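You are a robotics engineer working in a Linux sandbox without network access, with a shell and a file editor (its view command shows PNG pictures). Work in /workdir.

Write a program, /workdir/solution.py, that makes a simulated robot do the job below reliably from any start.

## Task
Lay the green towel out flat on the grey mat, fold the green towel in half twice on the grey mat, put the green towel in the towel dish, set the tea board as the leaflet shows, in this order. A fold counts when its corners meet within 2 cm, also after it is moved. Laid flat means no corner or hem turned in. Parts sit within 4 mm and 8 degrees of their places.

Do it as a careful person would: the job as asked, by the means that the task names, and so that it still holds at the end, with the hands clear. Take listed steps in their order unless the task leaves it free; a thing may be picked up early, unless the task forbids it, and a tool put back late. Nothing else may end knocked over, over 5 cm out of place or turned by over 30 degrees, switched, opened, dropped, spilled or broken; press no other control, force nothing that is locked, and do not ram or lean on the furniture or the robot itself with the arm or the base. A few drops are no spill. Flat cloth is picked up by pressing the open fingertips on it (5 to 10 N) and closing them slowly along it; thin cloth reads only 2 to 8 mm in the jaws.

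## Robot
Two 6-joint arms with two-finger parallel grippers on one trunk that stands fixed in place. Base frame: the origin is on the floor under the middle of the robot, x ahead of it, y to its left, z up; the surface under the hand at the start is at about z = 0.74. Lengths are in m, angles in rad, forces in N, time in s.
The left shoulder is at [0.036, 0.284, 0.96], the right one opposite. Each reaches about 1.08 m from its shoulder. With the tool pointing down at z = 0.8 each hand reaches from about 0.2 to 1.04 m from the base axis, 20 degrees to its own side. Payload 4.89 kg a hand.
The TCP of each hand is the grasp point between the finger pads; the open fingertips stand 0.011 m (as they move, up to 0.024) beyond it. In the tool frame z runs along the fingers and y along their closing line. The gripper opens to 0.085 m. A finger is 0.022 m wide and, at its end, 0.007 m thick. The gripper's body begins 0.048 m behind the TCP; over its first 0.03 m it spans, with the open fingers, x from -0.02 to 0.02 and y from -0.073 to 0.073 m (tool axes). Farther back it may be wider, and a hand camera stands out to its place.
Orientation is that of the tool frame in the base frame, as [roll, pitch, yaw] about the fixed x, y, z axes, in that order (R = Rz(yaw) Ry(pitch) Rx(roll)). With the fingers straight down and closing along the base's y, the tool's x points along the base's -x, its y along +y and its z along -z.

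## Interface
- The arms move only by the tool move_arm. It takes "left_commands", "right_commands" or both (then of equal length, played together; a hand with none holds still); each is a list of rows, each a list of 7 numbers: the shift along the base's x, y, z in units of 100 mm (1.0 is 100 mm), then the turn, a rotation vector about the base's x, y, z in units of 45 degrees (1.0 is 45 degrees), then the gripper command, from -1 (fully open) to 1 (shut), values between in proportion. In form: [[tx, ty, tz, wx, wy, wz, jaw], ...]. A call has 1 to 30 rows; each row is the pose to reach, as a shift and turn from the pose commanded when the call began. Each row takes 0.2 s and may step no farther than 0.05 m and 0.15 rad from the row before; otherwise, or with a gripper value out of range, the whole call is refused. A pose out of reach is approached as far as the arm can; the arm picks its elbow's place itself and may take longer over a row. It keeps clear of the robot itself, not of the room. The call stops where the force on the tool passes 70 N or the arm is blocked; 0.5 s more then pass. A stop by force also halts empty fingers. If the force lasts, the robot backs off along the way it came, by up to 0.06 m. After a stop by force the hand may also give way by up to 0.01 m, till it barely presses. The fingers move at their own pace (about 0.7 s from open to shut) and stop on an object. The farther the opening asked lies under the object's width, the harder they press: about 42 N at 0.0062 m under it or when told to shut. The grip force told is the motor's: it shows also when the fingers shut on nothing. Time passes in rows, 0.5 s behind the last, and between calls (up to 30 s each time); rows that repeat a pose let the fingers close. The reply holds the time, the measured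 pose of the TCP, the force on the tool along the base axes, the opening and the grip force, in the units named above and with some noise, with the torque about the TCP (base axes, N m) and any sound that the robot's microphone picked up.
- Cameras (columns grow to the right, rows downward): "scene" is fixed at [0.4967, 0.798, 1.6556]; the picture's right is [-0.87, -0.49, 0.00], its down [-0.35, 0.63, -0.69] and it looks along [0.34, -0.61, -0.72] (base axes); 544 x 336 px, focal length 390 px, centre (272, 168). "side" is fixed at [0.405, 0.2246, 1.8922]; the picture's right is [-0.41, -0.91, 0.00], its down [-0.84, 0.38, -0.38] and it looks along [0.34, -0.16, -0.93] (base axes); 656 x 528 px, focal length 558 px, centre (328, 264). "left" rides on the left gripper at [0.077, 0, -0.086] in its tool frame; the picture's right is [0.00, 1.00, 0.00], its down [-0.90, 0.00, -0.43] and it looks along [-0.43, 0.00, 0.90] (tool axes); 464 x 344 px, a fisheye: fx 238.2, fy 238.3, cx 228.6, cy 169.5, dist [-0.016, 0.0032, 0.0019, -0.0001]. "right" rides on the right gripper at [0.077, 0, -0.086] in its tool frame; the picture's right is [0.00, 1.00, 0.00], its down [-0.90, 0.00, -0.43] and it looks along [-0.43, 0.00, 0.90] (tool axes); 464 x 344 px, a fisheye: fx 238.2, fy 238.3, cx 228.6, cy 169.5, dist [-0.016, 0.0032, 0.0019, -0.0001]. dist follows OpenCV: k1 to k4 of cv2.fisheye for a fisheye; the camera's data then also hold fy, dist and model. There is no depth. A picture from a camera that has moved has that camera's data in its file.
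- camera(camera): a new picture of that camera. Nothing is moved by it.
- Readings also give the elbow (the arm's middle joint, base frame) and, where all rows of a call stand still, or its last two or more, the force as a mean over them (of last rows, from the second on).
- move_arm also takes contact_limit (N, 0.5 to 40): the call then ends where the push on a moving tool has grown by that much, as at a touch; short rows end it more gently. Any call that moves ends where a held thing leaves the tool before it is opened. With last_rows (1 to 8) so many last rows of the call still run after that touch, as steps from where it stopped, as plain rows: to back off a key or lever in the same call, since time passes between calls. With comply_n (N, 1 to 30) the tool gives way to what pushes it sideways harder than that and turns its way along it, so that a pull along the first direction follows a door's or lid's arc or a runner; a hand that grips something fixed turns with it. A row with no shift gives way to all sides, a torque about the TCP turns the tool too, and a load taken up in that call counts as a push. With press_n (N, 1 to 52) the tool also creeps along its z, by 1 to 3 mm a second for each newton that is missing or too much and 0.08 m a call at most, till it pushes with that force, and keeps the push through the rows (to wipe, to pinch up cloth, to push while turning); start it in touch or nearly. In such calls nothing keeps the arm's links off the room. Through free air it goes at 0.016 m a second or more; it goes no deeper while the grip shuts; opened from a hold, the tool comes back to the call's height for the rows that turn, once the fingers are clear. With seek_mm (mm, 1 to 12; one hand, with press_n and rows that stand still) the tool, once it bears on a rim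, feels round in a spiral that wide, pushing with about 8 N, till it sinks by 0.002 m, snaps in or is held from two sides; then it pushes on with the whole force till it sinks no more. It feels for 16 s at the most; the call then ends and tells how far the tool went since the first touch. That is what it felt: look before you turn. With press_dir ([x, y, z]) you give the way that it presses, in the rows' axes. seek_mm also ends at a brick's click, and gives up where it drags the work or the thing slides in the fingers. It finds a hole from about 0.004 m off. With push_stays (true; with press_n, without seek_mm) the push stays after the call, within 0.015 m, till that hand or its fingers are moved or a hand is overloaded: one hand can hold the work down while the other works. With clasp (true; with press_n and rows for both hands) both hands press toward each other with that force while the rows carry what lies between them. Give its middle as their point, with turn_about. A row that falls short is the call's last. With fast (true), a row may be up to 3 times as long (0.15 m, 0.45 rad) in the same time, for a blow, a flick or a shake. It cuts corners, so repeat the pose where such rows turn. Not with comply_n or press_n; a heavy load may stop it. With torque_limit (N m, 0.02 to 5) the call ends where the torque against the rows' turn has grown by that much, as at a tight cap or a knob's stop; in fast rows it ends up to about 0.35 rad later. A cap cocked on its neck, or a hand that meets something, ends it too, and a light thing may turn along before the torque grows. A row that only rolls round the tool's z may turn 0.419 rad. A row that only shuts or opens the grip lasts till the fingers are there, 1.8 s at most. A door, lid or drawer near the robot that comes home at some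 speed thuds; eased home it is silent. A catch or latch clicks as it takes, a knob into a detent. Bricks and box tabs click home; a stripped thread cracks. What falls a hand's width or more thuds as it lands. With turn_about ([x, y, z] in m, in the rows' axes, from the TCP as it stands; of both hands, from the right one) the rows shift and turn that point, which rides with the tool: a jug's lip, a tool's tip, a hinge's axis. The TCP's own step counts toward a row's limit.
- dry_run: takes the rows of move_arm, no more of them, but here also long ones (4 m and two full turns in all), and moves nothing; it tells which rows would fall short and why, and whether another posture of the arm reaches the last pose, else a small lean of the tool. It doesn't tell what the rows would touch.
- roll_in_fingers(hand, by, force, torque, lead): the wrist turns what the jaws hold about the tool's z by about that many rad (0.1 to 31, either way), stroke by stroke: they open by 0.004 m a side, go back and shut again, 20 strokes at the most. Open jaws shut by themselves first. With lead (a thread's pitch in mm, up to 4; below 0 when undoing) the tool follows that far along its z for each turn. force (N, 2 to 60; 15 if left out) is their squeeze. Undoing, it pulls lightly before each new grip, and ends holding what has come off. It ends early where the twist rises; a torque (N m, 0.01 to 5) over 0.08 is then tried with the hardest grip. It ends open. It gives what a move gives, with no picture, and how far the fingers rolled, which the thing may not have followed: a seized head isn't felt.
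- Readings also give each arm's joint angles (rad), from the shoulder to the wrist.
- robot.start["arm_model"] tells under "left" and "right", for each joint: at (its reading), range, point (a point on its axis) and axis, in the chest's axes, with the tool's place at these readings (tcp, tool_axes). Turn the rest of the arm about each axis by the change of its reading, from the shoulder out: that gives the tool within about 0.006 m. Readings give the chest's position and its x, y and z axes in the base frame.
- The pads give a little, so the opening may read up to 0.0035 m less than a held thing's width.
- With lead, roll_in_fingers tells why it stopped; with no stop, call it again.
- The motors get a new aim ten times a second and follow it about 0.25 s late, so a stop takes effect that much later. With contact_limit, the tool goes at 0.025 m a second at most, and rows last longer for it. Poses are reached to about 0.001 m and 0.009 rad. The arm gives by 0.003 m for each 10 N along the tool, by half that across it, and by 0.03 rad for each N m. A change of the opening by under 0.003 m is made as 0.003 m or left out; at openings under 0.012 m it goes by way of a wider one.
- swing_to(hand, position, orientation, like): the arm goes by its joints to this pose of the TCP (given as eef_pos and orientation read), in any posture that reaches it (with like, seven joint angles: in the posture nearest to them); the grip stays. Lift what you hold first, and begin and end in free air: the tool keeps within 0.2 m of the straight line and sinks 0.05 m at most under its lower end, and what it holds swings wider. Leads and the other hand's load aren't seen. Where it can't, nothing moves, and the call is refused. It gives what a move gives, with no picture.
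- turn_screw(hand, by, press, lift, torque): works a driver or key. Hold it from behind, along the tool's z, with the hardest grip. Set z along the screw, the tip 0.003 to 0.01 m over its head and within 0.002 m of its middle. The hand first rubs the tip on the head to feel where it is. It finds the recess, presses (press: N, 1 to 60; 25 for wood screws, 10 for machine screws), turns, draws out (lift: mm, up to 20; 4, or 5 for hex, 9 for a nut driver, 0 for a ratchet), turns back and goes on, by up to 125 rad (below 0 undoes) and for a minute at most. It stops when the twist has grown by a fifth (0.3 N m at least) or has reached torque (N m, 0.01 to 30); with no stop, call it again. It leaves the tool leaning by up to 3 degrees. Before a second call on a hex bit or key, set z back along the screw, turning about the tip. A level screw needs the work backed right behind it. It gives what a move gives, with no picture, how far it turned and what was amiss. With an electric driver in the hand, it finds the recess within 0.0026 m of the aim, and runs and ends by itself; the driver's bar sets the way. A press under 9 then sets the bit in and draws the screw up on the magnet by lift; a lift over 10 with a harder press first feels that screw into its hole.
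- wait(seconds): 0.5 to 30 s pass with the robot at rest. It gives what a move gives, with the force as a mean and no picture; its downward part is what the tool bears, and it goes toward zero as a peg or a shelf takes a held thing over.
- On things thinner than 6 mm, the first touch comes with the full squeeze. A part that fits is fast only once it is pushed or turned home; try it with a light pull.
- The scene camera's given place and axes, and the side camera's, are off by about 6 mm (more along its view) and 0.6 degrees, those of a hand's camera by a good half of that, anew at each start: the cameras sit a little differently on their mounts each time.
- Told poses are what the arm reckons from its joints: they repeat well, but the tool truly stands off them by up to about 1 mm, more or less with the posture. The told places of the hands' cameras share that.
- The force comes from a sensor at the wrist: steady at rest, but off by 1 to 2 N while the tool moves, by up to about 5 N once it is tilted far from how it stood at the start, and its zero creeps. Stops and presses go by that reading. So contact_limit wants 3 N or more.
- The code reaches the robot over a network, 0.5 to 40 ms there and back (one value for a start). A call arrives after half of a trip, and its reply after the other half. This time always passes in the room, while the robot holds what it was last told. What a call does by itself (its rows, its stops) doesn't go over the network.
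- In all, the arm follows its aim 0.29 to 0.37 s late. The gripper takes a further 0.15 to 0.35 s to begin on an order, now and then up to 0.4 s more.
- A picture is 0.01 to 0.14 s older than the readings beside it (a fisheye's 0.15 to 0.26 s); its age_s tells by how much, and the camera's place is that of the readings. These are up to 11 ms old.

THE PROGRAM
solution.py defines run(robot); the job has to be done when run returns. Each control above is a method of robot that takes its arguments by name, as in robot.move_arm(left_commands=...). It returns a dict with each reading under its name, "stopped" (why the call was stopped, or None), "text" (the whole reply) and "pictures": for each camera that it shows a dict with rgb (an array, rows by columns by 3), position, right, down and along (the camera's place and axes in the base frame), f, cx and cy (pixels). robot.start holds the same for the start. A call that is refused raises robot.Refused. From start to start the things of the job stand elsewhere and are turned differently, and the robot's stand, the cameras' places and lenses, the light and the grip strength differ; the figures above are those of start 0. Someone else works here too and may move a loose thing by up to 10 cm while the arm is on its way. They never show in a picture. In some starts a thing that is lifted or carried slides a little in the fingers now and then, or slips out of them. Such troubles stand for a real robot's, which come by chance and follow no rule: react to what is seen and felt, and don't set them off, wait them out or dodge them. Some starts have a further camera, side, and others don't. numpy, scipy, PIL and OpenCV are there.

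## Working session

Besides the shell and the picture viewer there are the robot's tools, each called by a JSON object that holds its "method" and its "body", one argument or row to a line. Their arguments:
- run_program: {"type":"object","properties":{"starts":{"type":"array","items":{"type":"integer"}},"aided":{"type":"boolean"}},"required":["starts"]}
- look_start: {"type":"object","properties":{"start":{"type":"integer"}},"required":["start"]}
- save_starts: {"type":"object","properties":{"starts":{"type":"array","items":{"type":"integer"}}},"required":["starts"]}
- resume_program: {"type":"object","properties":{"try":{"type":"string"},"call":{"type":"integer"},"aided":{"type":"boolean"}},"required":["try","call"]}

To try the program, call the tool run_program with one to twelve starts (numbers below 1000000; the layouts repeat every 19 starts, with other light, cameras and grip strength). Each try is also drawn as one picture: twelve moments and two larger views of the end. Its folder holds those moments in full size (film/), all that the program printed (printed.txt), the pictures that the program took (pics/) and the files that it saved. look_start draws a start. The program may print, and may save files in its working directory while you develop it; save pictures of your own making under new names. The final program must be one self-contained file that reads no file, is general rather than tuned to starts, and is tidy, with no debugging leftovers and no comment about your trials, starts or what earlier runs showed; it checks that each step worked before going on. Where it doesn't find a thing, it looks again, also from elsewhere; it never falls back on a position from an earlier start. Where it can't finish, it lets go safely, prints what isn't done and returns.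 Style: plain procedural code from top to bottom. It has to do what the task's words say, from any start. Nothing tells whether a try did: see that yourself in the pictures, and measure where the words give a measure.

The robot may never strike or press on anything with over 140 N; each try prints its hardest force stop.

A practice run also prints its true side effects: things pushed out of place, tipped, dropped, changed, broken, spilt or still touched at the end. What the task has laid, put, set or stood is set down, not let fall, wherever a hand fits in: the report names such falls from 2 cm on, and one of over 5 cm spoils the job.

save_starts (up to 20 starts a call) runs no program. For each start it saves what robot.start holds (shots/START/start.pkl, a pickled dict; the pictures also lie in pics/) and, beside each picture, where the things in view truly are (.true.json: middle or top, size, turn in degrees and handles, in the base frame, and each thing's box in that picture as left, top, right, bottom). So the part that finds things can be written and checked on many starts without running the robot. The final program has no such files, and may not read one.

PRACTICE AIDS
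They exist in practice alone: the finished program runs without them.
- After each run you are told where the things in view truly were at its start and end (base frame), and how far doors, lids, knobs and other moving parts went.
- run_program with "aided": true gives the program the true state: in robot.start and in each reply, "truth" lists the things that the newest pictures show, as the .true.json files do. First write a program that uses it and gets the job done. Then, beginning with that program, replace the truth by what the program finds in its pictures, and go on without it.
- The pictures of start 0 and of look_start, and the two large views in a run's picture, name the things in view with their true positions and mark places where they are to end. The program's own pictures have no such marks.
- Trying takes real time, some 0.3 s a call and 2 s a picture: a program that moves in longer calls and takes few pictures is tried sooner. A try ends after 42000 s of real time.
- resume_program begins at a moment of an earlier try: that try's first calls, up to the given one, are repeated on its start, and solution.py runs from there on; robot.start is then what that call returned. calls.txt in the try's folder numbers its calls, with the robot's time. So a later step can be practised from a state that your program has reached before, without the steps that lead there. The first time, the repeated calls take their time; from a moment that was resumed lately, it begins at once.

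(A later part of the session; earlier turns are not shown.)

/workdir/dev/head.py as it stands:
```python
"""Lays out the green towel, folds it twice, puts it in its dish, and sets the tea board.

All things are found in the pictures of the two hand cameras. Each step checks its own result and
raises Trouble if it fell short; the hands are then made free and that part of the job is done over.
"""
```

```bash
cd /workdir && ls && wc -l dev/lib.py dev/see.py dev/tsee.py dev/fl.py dev/f5.py dev/tea.py dev/main.py dev/head.py dev/dbg.py && cat dev/e30.py && cat all.sh
```

```text
__pycache__
all.sh
dev
lg.sh
mk.sh
montage.py
pics
runs
rv.sh
shots
solution.py
start0
tl.sh
v
  292 dev/lib.py
  289 dev/see.py
   86 dev/tsee.py
  383 dev/fl.py
  171 dev/f5.py
  242 dev/tea.py
   37 dev/main.py
    5 dev/head.py
   44 dev/dbg.py
 1549 total


def run(robot):
    begin(robot); restore()
    corners = box(survey("two"))
    order = np.argsort(-S["own"][:, 2])
    a, b = unit(corners[2] - corners[3]), unit(corners[0] - corners[3])
    for force, opening, inset, way in ((4, 0.0, (0.02, 0.04), -0.008 * b), (4, 0.0, (0.02, 0.035), -0.008 * b), (4, 0.0, (0.02, 0.1), 0.016 * b),
                                       (7, 0.04, (0.04, 0.04), -0.008 * b), (7, 0.04, (0.04, 0.035), -0.008 * b), (7, 0.04, (0.04, 0.1), 0.016 * b),
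                                       (2.5, 0.0, (0.02, 0.04), -0.016 * b), (4, 0.0, (0.025, 0.025), -0.008 * a)):
        before = S["own"][order]
        start = corners[3] + inset[0] * a + inset[1] * b
        R = upright("left", lifted(start, TOP), 0.0, spare=0.02)
        go("left", *[resting(lifted(start, TOP + z), R, opening) for z in (0.07, 0.02)], hold=2)
        go("left", resting(lifted(start, TOP + 0.007), R, opening), step=0.008)
        go("left", (None,), hold=3, **pressing(force)); say("pressed")
        go("left", (pose("left")[0] + way,), step=0.003, hold=1, **pressing(force))
        go("left", above("left", 0.84), hold=1)
        snap("left", "tugged")
        print(force, opening, (way * 1000).round()[:2], ((S["own"][order] - before) * 1000).round().astype(int).tolist())
#!/bin/bash
cd /workdir; ./mk.sh dev/tsee.py dev/fl.py dev/f5.py dev/tea.py dev/main.py "$@"
```

```bash
cd /workdir && cat dev/lib.py
```

```text
import contextlib
import re

import numpy as np
import cv2
from scipy import ndimage, optimize
from scipy.spatial.transform import Rotation as Rot

HANDS = ("left", "right")
DOWN = np.diag([-1.0, 1.0, -1.0])
UP = np.array([0.0, 0.0, 1.0])
TOP = 0.741
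MAT = 0.42
DISH = 0.205
TOWEL = 0.317
BOARD = (0.176, 0.138)
TABLE = 0.74
BOARD_TOP = 0.756
S = {}


class Trouble(Exception):
    """A step did not go as it should."""


def V(*a):
    return np.array(a, float)


def flat(a):
    return V(np.cos(a), np.sin(a), 0)


def lifted(p, z=0.0):
    return V(p[0], p[1], z)


def angle(v):
    return np.arctan2(v[1], v[0])


def wrap(a):
    return (a + np.pi) % (2 * np.pi) - np.pi


def unit(v):
    v = np.asarray(v, float)
    return v / (np.linalg.norm(v) + 1e-12)


def turn(axis, angle):
    return Rot.from_rotvec(unit(axis) * angle).as_matrix()


def tool(yaw=0.0, lean=0.0, toward=0.0):
    """Fingers down, turned by yaw, then leaned so that they point toward that heading."""
    return turn([np.sin(toward), -np.cos(toward), 0], lean) @ turn([0, 0, 1], yaw) @ DOWN


def begin(robot):
    S.update(robot=robot, now=robot.start, laden=False, handled=False, jaw={}, fix={h: np.zeros(6) for h in HANDS})
    for h in HANDS:
        w = robot.start[h + "_gripper_width"]
        S["jaw"][h] = 0.0 if w < 0.015 else w


def pose(h):
    r = S["now"]
    return np.array(r[h + "_eef_pos"]), Rot.from_euler("xyz", r[h + "_orientation"]).as_matrix()


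def note(r):
    S["now"] = r
    return r


def rows_for(h, path):
    p0, R0 = pose(h)
    return [[*((p - p0) / 0.1), *(Rot.from_matrix(R @ R0.T).as_rotvec() / (np.pi / 4)),
             float(np.clip(1 - 2 * w / 0.085, -1, 1))] for p, R, w in path]


def between(h, a, b, t, twist=0.0):
    rv = Rot.from_matrix(b[1] @ a[1].T).as_rotvec()
    return (a[0] + (b[0] - a[0]) * t, Rot.from_rotvec(rv * t).as_matrix() @ a[1] @ turn([0, 0, 1], twist * t),
            a[2] + (b[2] - a[2]) * t)


def unwinding(h, a, b):
    """The whole turn about the tool's z, if any, that keeps the last joint off its stop between two poses."""
    rolls = [links(h, *between(h, a, b, t)[:2])["roll"] for t in np.linspace(0, 1, 9)]
    return np.unwrap(rolls)[-1] - rolls[-1]


def move(left=None, right=None, step=0.045, spin=0.14, hold=0, **opts):
    """Each hand gets a list of waypoints (p, R, opening); None entries keep the last."""
    goals = {h: g for h, g in (("left", left), ("right", right)) if g is not None}
    goals = {h: (g if isinstance(g, list) else [g]) for h, g in goals.items()}
    last = {h: (*pose(h), S["jaw"][h]) for h in goals}
    paths = {h: [] for h in goals}
    for k in range(max(map(len, goals.values()))):
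        nxt, twist, n = {}, {}, 1
        for h, g in goals.items():
            w = tuple(g[min(k, len(g) - 1)]) + (None,) * 3
            nxt[h] = tuple(last[h][i] if w[i] is None else w[i] for i in range(3))
            twist[h] = unwinding(h, last[h], nxt[h])
            turned = between(h, last[h], nxt[h], 0.01, twist[h])[1] @ last[h][1].T
            n = max(n, np.linalg.norm(nxt[h][0] - last[h][0]) / step, 100 * Rot.from_matrix(turned).magnitude() / spin)
        n = int(np.ceil(n))
        for h in goals:
            paths[h] += [between(h, last[h], nxt[h], t, twist[h]) for t in np.arange(1, n + 1) / n]
        last = nxt
    for h in goals:
        paths[h] += [paths[h][-1]] * hold
    for h in goals:
        for p, R, _ in paths[h]:
            if not feasible(h, p, R, -0.003):
                log("INFEASIBLE", h, p.round(3), {k: np.round(v, 3).tolist() for k, v in links(h, p, R).items() if k not in ("elbow", "across")})
                raise Trouble("a place is out of the " + h + " arm's reach")
    for first in range(0, len(paths[h]), 30):
        rows = {h: paths[h][first:first + 30] for h in goals}
        try:
            r = note(S["robot"].move_arm(**{h + "_commands": rows_for(h, rows[h]) for h in goals}, **opts))
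        except S["robot"].Refused as refusal:
            raise Trouble(str(refusal))
        why = r["stopped"] or ""
        row = re.search(r"row (\d+)", why)
        last = (int(row[1]) if row else len(rows[h])) - 1
        S["jaw"].update({h: rows[h][last][2] for h in goals})
        if S["laden"] and not squeezes("right"):
            say("LOST")
            raise Trouble("a thing slipped out of the fingers")
        if "left the tool" in why:
            say("flicker")
            return move(**{h: paths[h][first + last:] for h in goals}, step=step, spin=spin, **opts)
        if why and "contact_limit" in opts:
            break
        if why or "out of reach" in r["text"]:
            say("STOPPED")
            raise Trouble(why or "an arm fell short")
    return r


def go(h, *way, **opts):
    return move(**{h: list(way)}, **opts)


def shot(h, name=""):
    return corrected(S["robot"].camera(camera=h)["pictures"][h], S["fix"][h])


def axes(pic):
    return np.array([pic["right"], pic["down"], pic["along"]], float)


def project(pic, P):
    q = (np.asarray(P, float) - pic["position"]) @ axes(pic).T
    if "dist" not in pic:
        return q[..., :2] / np.maximum(q[..., 2:], 1e-6) * pic["f"] + [pic["cx"], pic["cy"]]
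    r = np.hypot(q[..., 0], q[..., 1]) + 1e-12
    t = np.arctan2(r, q[..., 2])
    d = t * (1 + sum(k * t ** (2 * i + 2) for i, k in enumerate(pic["dist"]))) / r
    return q[..., :2] * d[..., None] * [pic["f"], pic["fy"]] + [pic["cx"], pic["cy"]]


def rays(pic, uv):
    m = (np.asarray(uv, float) - [pic["cx"], pic["cy"]]) / [pic["f"], pic.get("fy", pic["f"])]
    if "dist" not in pic:
        q = np.concatenate([m, np.ones_like(m[..., :1])], -1)
    else:
        d = np.linalg.norm(m, axis=-1, keepdims=True) + 1e-12
        t = d
        for _ in range(5):
            t = d / (1 + sum(k * t ** (2 * i + 2) for i, k in enumerate(pic["dist"])))
        q = np.concatenate([m / d * np.sin(t), np.cos(t)], -1)
    q = q @ axes(pic)
    return q / np.linalg.norm(q, axis=-1, keepdims=True)


def on_plane(pic, uv, z):
    d = rays(pic, uv)
    return pic["position"] + d * ((z - pic["position"][2]) / d[..., 2:])


def links(h, p, R):
    """Elbow, forearm end and wrist centre for a tool pose, the reach to spare and the last joint's turn."""
    model = S["robot"].start["arm_model"][h]
    base = np.array(model["point"][0]) + S["robot"].start["chest position"]
    side = 1.0 if h == "right" else -1.0
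    wrist = p - 0.242 * R[:, 2]
    d = wrist - base
    a = np.arctan2(d[1], d[0]) - side * np.arcsin(min(1.0, 0.134 / np.hypot(d[0], d[1])))
    out, across = np.array([np.cos(a), np.sin(a), 0]), np.array([-np.sin(a), np.cos(a), 0])
    u = unit(np.cross(R[:, 2], across))
    end = wrist - 0.1 * u - side * 0.134 * across
    r, z = (end - base) @ out, (end - base)[2]
    far = np.hypot(r, z)
    rise = np.arctan2(z, r) + np.arccos(np.clip((far ** 2 + 0.425 ** 2 - 0.392 ** 2) / (0.85 * far), -1, 1))
    elbow = base + 0.425 * (np.cos(rise) * out + [0, 0, np.sin(rise)])
    bend = np.arctan2(u[2], u @ out) - np.arctan2((end - elbow)[2], (end - elbow) @ out)
    return dict(elbow=elbow, end=end, wrist=wrist, across=side * across, spare=0.817 - far, bend=bend,
                roll=np.arctan2(-R[:, 1] @ u, -R[:, 0] @ u), skew=abs(R[:, 2] @ across))


def feasible(h, p, R, spare=0.015):
    k = links(h, p, R)
    clear = all(k[j][2] > 0.872 - max(0, 0.565 - k[j][0]) for j in ("end", "wrist"))
    return clear and k["spare"] > spare and k["skew"] < 0.93 and abs(k["roll"]) < 3.03 and k["bend"] < 3.12 - 3 * spare


def width(h):
    return S["now"][h + "_gripper_width"]


def squeezes(h):
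    return S["now"][h + "_finger_force"] > 4


def heading(h, p):
    """The direction in which the arm stretches to reach p."""
    base = np.array(S["robot"].start["arm_model"][h]["point"][0]) + S["robot"].start["chest position"]
    d = (p - base)[:2]
    return angle(d) + (1 if h == "left" else -1) * np.arcsin(0.134 / np.linalg.norm(d))


def point(head, lean, roll=0.0):
    """Fingers leaned from straight down toward a heading, then rolled about their own line."""
    return tool(head, lean, head) @ turn(UP, roll)


def upright(h, p, yaw, level=0.62, spare=0.016, least=0.0):
    """Fingers down and turned by yaw; leaned only as far as the reach needs, up to level about their closing line."""
    out = flat(heading(h, p))
    side = flat(yaw) * (1 if flat(yaw) @ out > 0 else -1)
    for k in np.arange(least, 1.2, 0.02):
        R = turn(np.cross(out, UP), max(0, k - level)) @ tool(yaw, min(k, level), angle(side))
        if links(h, over(p, R, 0.0), R)["spare"] > spare:
            break
    return R


def tip_length(opening):
    """How far the fingertips stand beyond the TCP."""
    return 0.024 - 0.05715 * (1 - np.sqrt(1 - ((opening / 2 - 0.0054) / 0.05715) ** 2))


def fingertips(h):
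    p, R = pose(h)
    return p + R[:, 2] * tip_length(min(width(h), 0.085))


def over(p, R, opening):
    """The TCP's place at which the lowest point between the fingertips is at p."""
    return p - R[:, 2] * tip_length(opening) - R[:, 0] * 0.011 * np.clip(-R[2, 0] * 10, -1, 1)


def resting(p, R, opening=0.0):
    """The waypoint that brings the lower fingertip to p's height."""
    return over(p + UP * abs(R[2, 1]) * (opening / 2 + 0.007), R, opening), R, opening


def tips(h, p, yaw, opening=0.0, **leaning):
    """The waypoint that brings the fingertips to p, as upright as the reach allows."""
    return resting(p, upright(h, p, yaw, **leaning), opening)


def drawn_in(h, p, spare=0.005):
    """The waypoint at p with the tool's present axes, drawn in as far as the reach needs."""
    while links(h, p, pose(h)[1])["spare"] < spare:
        p = p - 0.004 * flat(heading(h, p))
    return (p,)


def at_height(h, z, spare=0.005):
    return drawn_in(h, lifted(pose(h)[0], z), spare)


def aside(h):
    """The waypoint that takes a hand outward, away from the other one."""
    p, R = pose(h)
    ways = [drawn_in(h, p + [0, shift if h == "left" else -shift, 0.02]) for shift in (0.1, 0.06, 0.03)]
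    return next((way for way in ways if feasible(h, way[0], R, 0)), (p,))


def above(h, z):
    return at_height(h, max(pose(h)[0][2], z))


def wrench(h):
    """The force on the tool, and the torque about the middle between the fingertips."""
    force, torque = (V(*S["now"][h + key]) for key in ("_wrist_force", "_torque"))
    return force, torque - np.cross(fingertips(h) - pose(h)[0], force)
```

{"method": "resume_program", "body": {
  "try": "080_start133",
  "call": 173,
  "aided": true
}}

```text
start 133: the program ran to its end; ended at 428 s after 51 calls; force stops 0; side effects: none; picture: runs/082_start133/film.png
truly, at the start (base frame, m): green towel middle [0.973, -0.197, 0.758], its own corners [[0.983, -0.15, 0.741], [1.053, -0.249, 0.766], [0.984, -0.303, 0.741], [0.864, -0.089, 0.741]], 32% lying open; grey mat top [0.81, 0.37, 0.741], turned -90.0 degrees; towel dish top [0.885, 0.027, 0.744], turned -90.0 degrees; tea board middle [0.643, 0.024, 0.75], turned 92.0 degrees; clay teapot middle [0.761, -0.162, 0.766], turned -94.0 degrees; tea strainer middle [0.716, -0.289, 0.759], turned -172.0 degrees; teapot lid middle [0.779, -0.257, 0.756], turned -94.0 degrees; tasting cup middle [0.653, -0.111, 0.757], turned 87.0 degrees; tasting cup middle [0.642, -0.185, 0.757], turned -84.0 degrees; tasting cup middle [0.64, -0.26, 0.757], turned -64.0 degrees; leaflet middle [0.57, -0.447, 0.873], turned 0.0 degrees; brown sugar jar middle [0.605, -0.605, 0.807], turned 0.0 degrees
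truly, at the end (base frame, m): green towel middle [0.689, 0.259, 0.746], its own corners [[0.625, 0.33, 0.742], [0.609, 0.328, 0.746], [0.612, 0.345, 0.744], [0.62, 0.334, 0.743]], 27% lying open; grey mat top [0.81, 0.37, 0.741], turned -90.0 degrees; towel dish top [0.885, 0.027, 0.744], turned -90.0 degrees; tea board middle [0.643, 0.024, 0.75], turned 92.0 degrees; clay teapot middle [0.761, -0.162, 0.766], turned -94.0 degrees; tea strainer middle [0.716, -0.289, 0.759], turned -172.0 degrees; teapot lid middle [0.779, -0.257, 0.756], turned -94.0 degrees; tasting cup middle [0.653, -0.111, 0.757], turned 87.0 degrees; tasting cup middle [0.642, -0.185, 0.757], turned -84.0 degrees; tasting cup middle [0.64, -0.26, 0.757], turned -64.0 degrees; towel dish middle [0.885, 0.027, 0.75], turned -90.0 degrees; red staff t-shirt middle [0.787, 0.693, 0.786], its own corners (two of the hem, then the upper outer ends) [[0.829, 0.792, 0.742], [0.811, 0.76, 0.741], [0.747, 0.79, 0.77], [0.761, 0.79, 0.744]], the middle of its top edge [0.765, 0.635, 0.818], 12% lying open; leaflet middle [0.57, -0.447, 0.873], turned 0.0 degrees
4 0.0 [-0.  8.] [[1, 8, 0], [0, 1, 0], [0, 0, 0], [0, 0, 0]]
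4 0.0 [-0.  8.] [[1, 7, 1], [2, 4, 0], [0, 1, 0], [0, 0, 0]]
4 0.0 [  0. -16.] [[-8, -17, -1], [-7, -11, 0], [-2, -4, -1], [0, 1, 0]]
7 0.04 [-0.  8.] [[0, 7, 0], [1, 6, 1], [0, 0, 1], [0, 0, 0]]
7 0.04 [-0.  8.] [[2, 8, 0], [1, 6, -2], [1, 1, -1], [0, 0, 0]]
7 0.04 [  0. -16.] [[-4, -16, 1], [-3, -6, 1], [-1, 0, 0], [0, 0, 0]]
2.5 0.0 [-0. 16.] [[2, 17, -1], [2, 9, -1], [1, 3, 0], [0, -1, 0]]
4 0.0 [-8. -0.] [[-7, 0, -2], [-6, 0, 0], [0, 0, 0], [0, 0, 0]]
```

```bash
cd /workdir && cat dev/fl.py
```

```text
def on_mat(x, y, z=0.0):
    """A place given from the mat's middle, with its height over the mat."""
    return S["mat"] + [x, y, TOP + z]


def survey(name=""):
    """The towel's outline as the left hand sees it from over the mat."""
    for y in (0, -0.05):
        go("left", above("left", 0.86), (on_mat(-0.11, y, 0.35), point(0, 0.1), 0.085), hold=2)
        rim = outline(shot("left", name), S["mat"])
        if rim is not None:
            return rim
    raise Trouble("the green towel does not lie on the mat")


def parking(h):
    """The waypoints that take a hand out of the other one's way."""
    return [above(h, 0.86), (on_mat(-0.3, 0.15, 0.38), point(-0.1, 0.5)) if h == "left" else (on_mat(-0.27, -0.42, 0.22), point(0.7, 0.3))]


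def locate_mat():
    """Finds the mat, and learns from its edges how both hand cameras sit on their mounts."""
    S["fix"] = {h: np.zeros(6) for h in HANDS}
    move(left=above("left", 1.09), right=above("right", 1.12))
    for y in (0.35, 0.1, 0.6):
        go("left", (V(0.72, y, 1.09), point(0, 0.12), 0.085), hold=2)
        pics = [shot("left", "cal")]
        found = find_mat(pics[0], V(0.8, y))
        if found:
            break
    else:
        raise Trouble("the grey mat was not found")
    S["mat"] = found[0]
    for x, y, spin in ((-0.04, 0.05, -1.5), (-0.12, 0.1, 0.0), (-0.12, -0.1, 0.0), (-0.04, -0.05, 1.5)):
        go("left", (on_mat(x, y, 0.22), tool(spin)), hold=3)
        pics.append(shot("left", "cal"))
    S["fix"]["left"], S["mat"], yaw = calibrate(pics, *found, 0.05)
    go("left", *parking("left"))
    pics = []
    for x, y, z, spin in ((-0.17, -0.16, 0.33, 0.7), (-0.14, -0.15, 0.2, 2.2), (-0.1, -0.2, 0.2, -0.8)):
        go("right", tips("right", on_mat(x, y, z), spin, 0.085, level=0), hold=2)
        pics.append(shot("right", "cal"))
    S["fix"]["right"] = calibrate(pics, S["mat"], yaw, 0.002)[0]
    board = find_board(pics[-1], on_mat(-0.1, -0.3))
    S["edge"] = S["mat"][1] - MAT / 2 + 0.015
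    if board:
        S["edge"] = max(S["edge"], board[0][1] + abs(V(np.sin(board[1]), np.cos(board[1]))) @ BOARD / 2 + 0.03)
    S["front"], S["side"] = S["mat"][0] - 0.243, S["mat"][1] - 0.68
    S["lane"] = max(min(S["mat"][1] - 0.03, 0.4), S["edge"] - 0.008 + TOWEL / 2)


def pressing(force):
    return dict(press_n=force, press_dir=[0, 0, -1])


def stand(jobs, opening, force=7, height=0.08):
    """The open fingertips are set down and levelled till both press. A job is their middle, closing direction and the tool's axes."""
    rise = dict.fromkeys(jobs, 0.0)

    def aim(h, height=0.0):
        middle, out, R = jobs[h]
        R = turn(np.cross(UP, out), rise[h] / (opening + 0.007)) @ R
        behind = lifted(R[:, 2]) * max(0, height - 0.01) / R[2, 2]
        return over(lifted(middle, TOP + height) + behind, R, opening), R, opening

    move(**{h: [aim(h, height), aim(h, 0.025)] for h in jobs}, hold=3)
    free = {h: wrench(h) for h in jobs}
    move(**{h: [aim(h, 0.01), aim(h, 0.003)] for h in jobs}, contact_limit=6)
    for _ in range(6):
        move(**{h: (None, aim(h)[1]) for h in jobs}, hold=3, **pressing(force))
        push = {h: (wrench(h)[0] - free[h][0])[2] for h in jobs}
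        share = {h: (free[h][1] - wrench(h)[1]) @ np.cross(UP, jobs[h][1]) / max(2, push[h]) / (opening / 2 + 0.0035) for h in jobs}
        log("   share", *["%s %.2f F%.1f rise%.1f z%.4f lean%.2f" % (h[0], share[h], push[h], rise[h] * 1000, fingertips(h)[2], np.arccos(-pose(h)[1][2, 2])) for h in jobs])
        if all(push[h] > 0.65 * force and abs(share[h]) < 0.55 for h in jobs):
            break
        for h in jobs:
            rise[h] -= 0.0006 * np.clip(share[h], -1, 1) * (push[h] > 0.5 * force)


def gather(hands, opening, force=7, lift=0.03, advance=None):
    """The fingertips close slowly while they press, at first advancing, and lift the ridge of cloth that rises between them."""
    move(**{h: [(pose(h)[0] + (advance[h] * min(1, (opening - w) / 0.02) if advance else 0), None, w)
                for w in np.linspace(opening, 0, int(opening / 0.004) + 1)[1:]] for h in hands}, hold=2, **pressing(force))
    move(**{h: above(h, pose(h)[0][2] + lift) for h in hands})
    log("RESULT", {h[0]: width(h) for h in hands})


def pinch(jobs, opening, force=7, lift=0.03):
    stand(jobs, opening, force)
    gather(list(jobs), opening, force, lift)


def grip(h, middle, out, yaw, least=0.0, spare=0.02):
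    """A job for pinch, with the fingers as upright as the reach allows; at its limit they are turned a little, to stay level."""
    toward = np.sign(np.sin(2 * (heading(h, middle) - yaw)))
    for skew in np.arange(0, 0.55, 0.05):
        R = upright(h, lifted(middle, TOP), yaw + toward * skew, spare=spare, least=least)
        if abs(R[2, 1]) < 1e-6:
            break
    return middle, turn(UP, toward * skew) @ out, R


def holds(h):
    return S["jaw"][h] == 0 and width(h) > 0.0005


def over_heap(h, place):
    """The tool's axes for a pinch at that place. The right hand leans so that its forearm stays over this table."""
    if h == "left":
        return upright(h, place, heading(h, place), spare=0.03, least=0.1)
    lean = 0.15
    while lean < 0.5 and links(h, place, point(-1.1, lean))["end"][1] < S["side"] + 0.02:
        lean += 0.03
    R = point(-1.1, lean)
    while lean < 0.7 and not feasible(h, over(place, R, 0.04), R, 0.03):
        lean += 0.03
        R = point(-0.6, lean)
    return R


def lift_heap(h):
    """The hand pinches the towel well inside its rim, if it lies on that hand's part of the table."""
    place, half = (on_mat(0, -0.08), 0.33) if h == "left" else (on_mat(0.1, -0.55), 0.25)
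    go(h, above(h, 1.1), (lifted(place, 1.1) + [-0.1, 0.06, 0], tool(0, 0.25), 0.085), hold=2)
    for attempt in range(9):
        mask = towel_mask(shot(h, "heap"), place, half, TOP + 0.01)
        depth = ndimage.distance_transform_edt(mask) if mask is not None else np.zeros((1, 1))
        inner = np.argwhere(depth > min(30 + 3 * attempt, max(20, depth.max() - 3)))[:, ::-1] * 0.001 + place[:2] - half
        inner = inner[inner[:, 0] > S["front"] + 0.02]
        if not len(inner):
            break
        found = lifted(inner[np.argmin(np.linalg.norm(inner - S["mat"][:2], axis=1) if h == "left" else inner @ flat(-0.45)[:2])], TOP)
        moved, place, R = np.linalg.norm(found - place), found, over_heap(h, found)
        log("heap", h, found, moved)
        if moved < 0.03 and pose(h)[0][2] < 1.0:
            pinch({h: (place, R[:, 1], R)}, 0.04, lift=0.1)
            if width(h) > 0.0019 - 0.0001 * attempt:
                return True
            go(h, at_height(h, TOP + 0.04), (None, None, 0.04), hold=3)
        go(h, (place - 0.2 * R[:, 2] + [0, 0.01, 0], R, 0.085), hold=2)
    go(h, above(h, 1.1), *parking(h)[1:])
    return False


def pick_up():
    """The hands look for the towel in turn, the left one first once it has been handled. It ends up hanging from the right one."""
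    h = next((h for h in (HANDS if S["handled"] else HANDS[::-1]) if lift_heap(h)), None)
    if h is None:
        raise Trouble("the green towel was not found or could not be picked up")
    S["handled"] = True
    if h == "right":
        go("right", above("right", 1.03), (on_mat(-0.01, -0.45, 0.48), point(0.3, 0.9)),
           (on_mat(-0.07, -0.22, 0.62), point(heading("right", on_mat(-0.07, -0.22)), 1.35)))
    else:
        go("left", above("left", 1.15))
        hang_from_left()
        catch_lowest("right", 0.55, 1.7)
        pass_over("right")


def withdraw(hands=HANDS):
    """The open fingers rise slowly off the towel, and the right hand makes way."""
    move(**{h: above(h, min(pose(h)[0][2], 0.83) + 0.03) for h in hands}, step=0.01)
    move(**{h: above(h, 0.86) for h in hands})
    if "right" in hands:
        go("right", *parking("right"))


def put_down():
    """The hands draw apart and back, and whatever one still holds of the towel is lowered onto the mat."""
    keeper = next((h for h in HANDS if holds(h) and (pose(h)[0][2] > 0.8 or pose(h)[0][0] < S["front"] + 0.03)), None)
    free = [h for h in HANDS if h != keeper]
    move(**{h: (None, None, max(0.05, S["jaw"][h])) for h in free}, hold=3)
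    move(**{h: above(h, 0.8) for h in HANDS}, step=0.01)
    if np.linalg.norm((pose("left")[0] - pose("right")[0])[:2]) < 0.35:
        move(**{h: aside(h) for h in HANDS}, step=0.025)
    for h in free:
        go(h, *parking(h))
    if keeper:
        go(keeper, at_height(keeper, max(1.25, pose(keeper)[0][2]), 0.03), *[tips(keeper, on_mat(-0.08, -0.1, z), heading(keeper, S["mat"]), least=0.2) for z in (0.5, 0.03)])
        go(keeper, (None, None, 0.05), hold=3)
        withdraw([keeper])
        go(keeper, *parking(keeper))


def catch_lowest(h, head, lean):
    """The hand takes the lowest tip of the towel that hangs from the other. Gives the length that hung."""
    other = HANDS[h == "left"]
    for attempt in range(4):
        top, pics = fingertips(other), []
        for swing in (-0.5, 0.0, 0.5):
            go(h, (lifted(top, 1.14) - 0.16 * flat(head + swing), point(head + swing, 1.2), 0.07), hold=2 + 12 * (not pics))
            pics.append(shot(h, "hang"))
        tip = hanging_tip(pics, top)
        if not holds(other) or tip is None and top[2] < 1.37:
            raise Trouble("the towel fell")
        if tip is None:
            go(other, at_height(other, pose(other)[0][2] + 1.35 - top[2]), step=0.03)
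            continue
        log("TIP", h[0], tip.round(3), "len %.3f" % (top[2] - tip[2]), *([(tip - S["own"][np.argmin(np.linalg.norm(S["own"] - tip, axis=1))]).round(3), "lowest", S["own"][:, 2].min()] if "own" in S else []))
        change = np.clip(top[2] + 1.11 - tip[2], 1.34, 1.55) - top[2]
        if abs(change) > 0.015:
            go(other, at_height(other, pose(other)[0][2] + change), step=0.03)
            if abs(change) > 0.09:
                continue
            tip = tip + fingertips(other) - top
        aim, slope = tip + 0.008 * UP, lean
        while slope > 1.4 and not feasible(h, aim - 0.1 * unit(point(head, slope)[:, 2] + flat(head)), point(head, slope)):
            slope -= 0.05
        R = point(head, slope)
        go(h, (aim - 0.1 * unit(R[:, 2] + flat(head)), R), (aim - 0.05 * R[:, 2],), (aim - 0.004 * R[:, 2],))
        go(h, (None, None, 0.0)); say("corner")
        if holds(h):
            return fingertips(other)[2] - tip[2]
        snap(h, "missed")
        go(h, (None, None, 0.07), (aim - 0.13 * flat(head),), hold=2)
    raise Trouble("no corner of the hanging towel could be caught")


def hang_from_left():
    p, R = pose("right")
    high = V(S["mat"][0] - 0.13, 0.6 * S["mat"][1] + 0.01, 1.5)
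    move(left=[(lifted(high, 1.3) + [0, 0.04, 0], point(0.0, 1.2, 2.5)), (high, point(0.25, 1.14, 2.85))],
         right=[(p - 0.1 * R[:, 2] - [0, 0.03, 0],), (lifted(high, 1.14) - 0.18 * flat(0.1), point(0.1, 1.2), 0.07)])


def pass_over(keeper):
    """Both hands come level with the towel slack between them, and the other one lets go."""
    apart = max(0.17, 0.8 * np.linalg.norm(pose("left")[0] - pose("right")[0])) * V(0.15, -0.99, 0)
    if keeper == "left":
        p = on_mat(-0.07, -0.06, 0.5)
        move(left=(p, point(-0.3, 1.5, 1.4)), right=(p + apart, point(0.5, 1.2)))
    else:
        p = on_mat(-0.07, -0.24, 0.58)
        move(left=(p - apart, point(0.0, 1.2, 2.0)), right=(p, point(heading("right", p), 1.35)))
    go(HANDS[keeper == "left"], (None, None, 0.07))
    if keeper == "right":
        p, R = pose("left")
        go("left", (p - 0.1 * R[:, 2],), (on_mat(-0.26, -0.05, 0.4), point(-0.3, 1.2)))


def take_diagonal():
    """Starting from the right hand's hold, the hands take the lowest tip in turn until they hold opposite corners."""
    for _ in range(4):
        catch_lowest("left", -0.3, 2.0)
        pass_over("left")
        hang_from_left()
        if catch_lowest("right", 0.55, 1.7) > 1.17 * TOWEL:
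            return
        pass_over("right")
    raise Trouble("the towel did not hang out by a corner")


def cloth_frame(along, normal, bend):
    """The tool's axes when the cloth leaves the jaws along that line, bent by that much from the fingers."""
    t = V(-np.sin(bend), 0, -np.cos(bend))
    return np.c_[along, normal, np.cross(along, normal)] @ np.c_[t, [0, 1, 0], np.cross(t, [0, 1, 0])].T


def lay_triangle():
    """The towel is laid doubled along its diagonal, its free corners away from the robot; the right hand keeps its corner."""
    (pl, Rl), (pr, Rr) = pose("left"), pose("right")
    span = np.linalg.norm(pl - pr) - 0.01
    along, ahead = flat(1.36), flat(1.36 - np.pi / 2)

    def both(forward, height, pitch, span, rise=0.0):
        p = on_mat(-0.2, -0.22, 0.06 + height) + ahead * forward
        normal = -UP * np.cos(pitch) - ahead * np.sin(pitch)
        return (p + along * span + rise * UP, cloth_frame(-along, -normal, 1.75)), (p, cloth_frame(along, normal, 1.7))

    left, right = both(0.24, 0.26, 0.15, span)
    ways = dict(left=[], right=[])
    for t in (0.25, 0.5, 0.75, 1.0):
        middle = (pl + pr) / 2 * (1 - t) + (left[0] + right[0]) / 2 * t
        half = unit(unit(pl - pr) * (1 - t) + along * t) * span / 2
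        ways["left"].append((middle + half, between("left", (pl, Rl, 0), (*left, 0), t)[1]))
        ways["right"].append((middle - half, between("right", (pr, Rr, 0), (*right, 0), t)[1]))
    move(**ways)
    way = [both(*w, span + 0.02, rise) for *w, rise in
           ((0.24, 0.19, 0.35, 0), (0.17, 0.13, 0.55, 0), (0.02, 0.01, 0.85, 0.03), (0, 0, 0.85, 0.04))]
    move(left=[w[0] for w in way], right=[w[1] for w in way], step=0.03); say("triangle")
    p, R = pose("left")
    go("left", (p - 0.03 * along,), (None, None, 0.05), (None,), (None,), (p - 0.05 * R[:, 2] + 0.06 * UP,))


def take_apex():
    """The left hand pinches the upper one of the triangle's two free corners."""
    for attempt in range(3):
        apex = max(vertices(survey("triangle")), key=lambda v: v["p"] @ flat(1.36 - np.pi / 2), default=None)
        if apex is None or not holds("right"):
            break
        hem = -apex["before"]
        inward = np.cross(UP, hem)
        middle = apex["p"] - hem * (0.018 + 0.008 * attempt) + inward * (0.031 + 0.004 * attempt)
        yaw = angle(hem) if hem[1] > -0.3 else angle(-hem)
        pinch({"left": grip("left", middle, inward, yaw)}, 0.04)
        if width("left") > 0.0034:
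            raise Trouble("both free corners were pinched at once")
        if holds("left"):
            return
    raise Trouble("the towel's free corner could not be pinched")


def lay_sheet():
    """The towel, held by two neighbouring corners, is set down at its far hem and laid toward the robot.

    The held hem is let go beyond the table's edge, where it hangs out straight; the right hand waits till enough is seen to lie on the mat.
    """
    far = V(S["front"] + TOWEL - 0.04, S["lane"] - TOWEL / 2 + 0.03, TOP)

    def both(back, height, span):
        t = np.clip((0.3 - height) / 0.28, 0, 1)
        p = far + [-back, 0, height]
        return {"left": (p + [0, span, 0.004 * t], tool(np.pi / 2, 0.35 + 0.3 * t)),
                "right": (p + [0.01 * t, 0, 0], point(0.68, 1.3 - 0.6 * min(1, 1.3 * t), -2.05 + 0.45 * t))}

    def apart():
        return np.linalg.norm((pose("left")[0] - pose("right")[0])[:2])

    move(**{h: [above(h, 1.0), w] for h, w in both(0.05, 0.35, min(TOWEL - 0.06, apart())).items()})
    go("left", (pose("left")[0] + [0, 0.06, 0],), contact_limit=3.5, step=0.02); say("stretched")
    span = apart() - 0.006
    log("span", span, far)
    move(**both(0, 0.325, span), step=0.02, hold=7)
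    snap("left", "sheet")
    way = [both(back, height, span) for back, height in ((0.005, 0.295), (0.11, 0.19), (0.21, 0.09), (0.275, 0.04), (0.318, 0.005))]
    move(**{h: [w[h] for w in way] for h in HANDS}, step=0.025); say("laid")
    snap("left", "laid")
    for h in HANDS:
        if h == "right":
            far_corners(survey("spread"))
        go(h, (None, None, 0.04), hold=4)
        go(h, (pose(h)[0] - 0.05 * pose(h)[1][:, 2],), step=0.015)
    go("right", (lifted(pose("right")[0], 0.84) - [0, 0.08, 0],), parking("right")[1])


def far_corners(rim):
    """The right and the left far corner of the towel, which has to lie spread out."""
    tops = extremes(rim)[1:3]
    if np.linalg.norm(tops[0] - tops[1]) < 0.8 * TOWEL or tops[:, 0].min() < S["front"] + 0.13:
        raise Trouble("the towel did not come down spread out")
    return tops


def walk_on():
    """Tugs at the two far corners in turn draw the towel onto the mat and smooth it. Gives its corners."""
    goals = np.array([V(S["mat"][0] + 0.12, S["lane"] + side * TOWEL / 2, 0) for side in (-1, 1)])
    for _ in range(14):
        rim = survey("walk")
        tops = far_corners(rim)
        lag, drift = (goals - tops)[:, 0], (goals - tops)[:, 1].mean()
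        k = lag.argmax()
        if lag[k] < 0.009:
            break
        stroke, side = min(lag[k] + 0.004, np.ptp(lag) + 0.032, 0.065), 2 * k - 1
        way = V(stroke, side * 0.25 * stroke + np.clip(drift, -0.25 * stroke, 0.25 * stroke), 0)
        log("   walk", k, "lag %.3f %.3f" % tuple(lag), "hem %.3f" % np.linalg.norm(tops[0] - tops[1]), way.round(3))
        tug(tops[k] - [0.03, side * 0.043, 0], way)
    corners, sides, blunt = measure(rim)
    log("FLAT", sides.round(3), "blunt %.3f" % blunt, (corners.mean(0) - S["mat"]).round(3), angle(corners[1] - corners[0]).round(2))
    if sides.min() < TOWEL - 0.014 or abs(corners - S["mat"]).max() > MAT / 2 + 0.008:
        raise Trouble("the towel does not lie flat on the mat")
    if blunt > 0.014 or blunt + turned_in(rim) > 0.0168:
        raise Trouble("a corner of the towel is turned in")
    return corners


def tug(start, way, force=11, opening=0.04):
    """The left hand's parted fingertips press on the cloth and slide it along."""
    down = dict(press_n=force, press_dir=[0, 0, -1])
    R = upright("left", lifted(start + way, TOP), 0.0, spare=0.02)
    go("left", *[resting(lifted(start, TOP + z), R, opening) for z in (0.07, 0.015)], hold=1)
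    go("left", resting(lifted(start, TOP + 0.003), R, opening), step=0.008)
    go("left", (None,), hold=2, **down)
    go("left", (pose("left")[0] + way,), step=min(0.01, np.linalg.norm(way) / 2.9), hold=1, **down)


def measure(rim):
    """The corners of an outline's rectangle, its two sides, and how far the outline keeps from the worst corner."""
    corners = box(rim)
    return corners, np.linalg.norm(corners[[1, 3]] - corners[0], axis=1), max(np.linalg.norm(rim - c[:2], axis=1).min() for c in corners)
```

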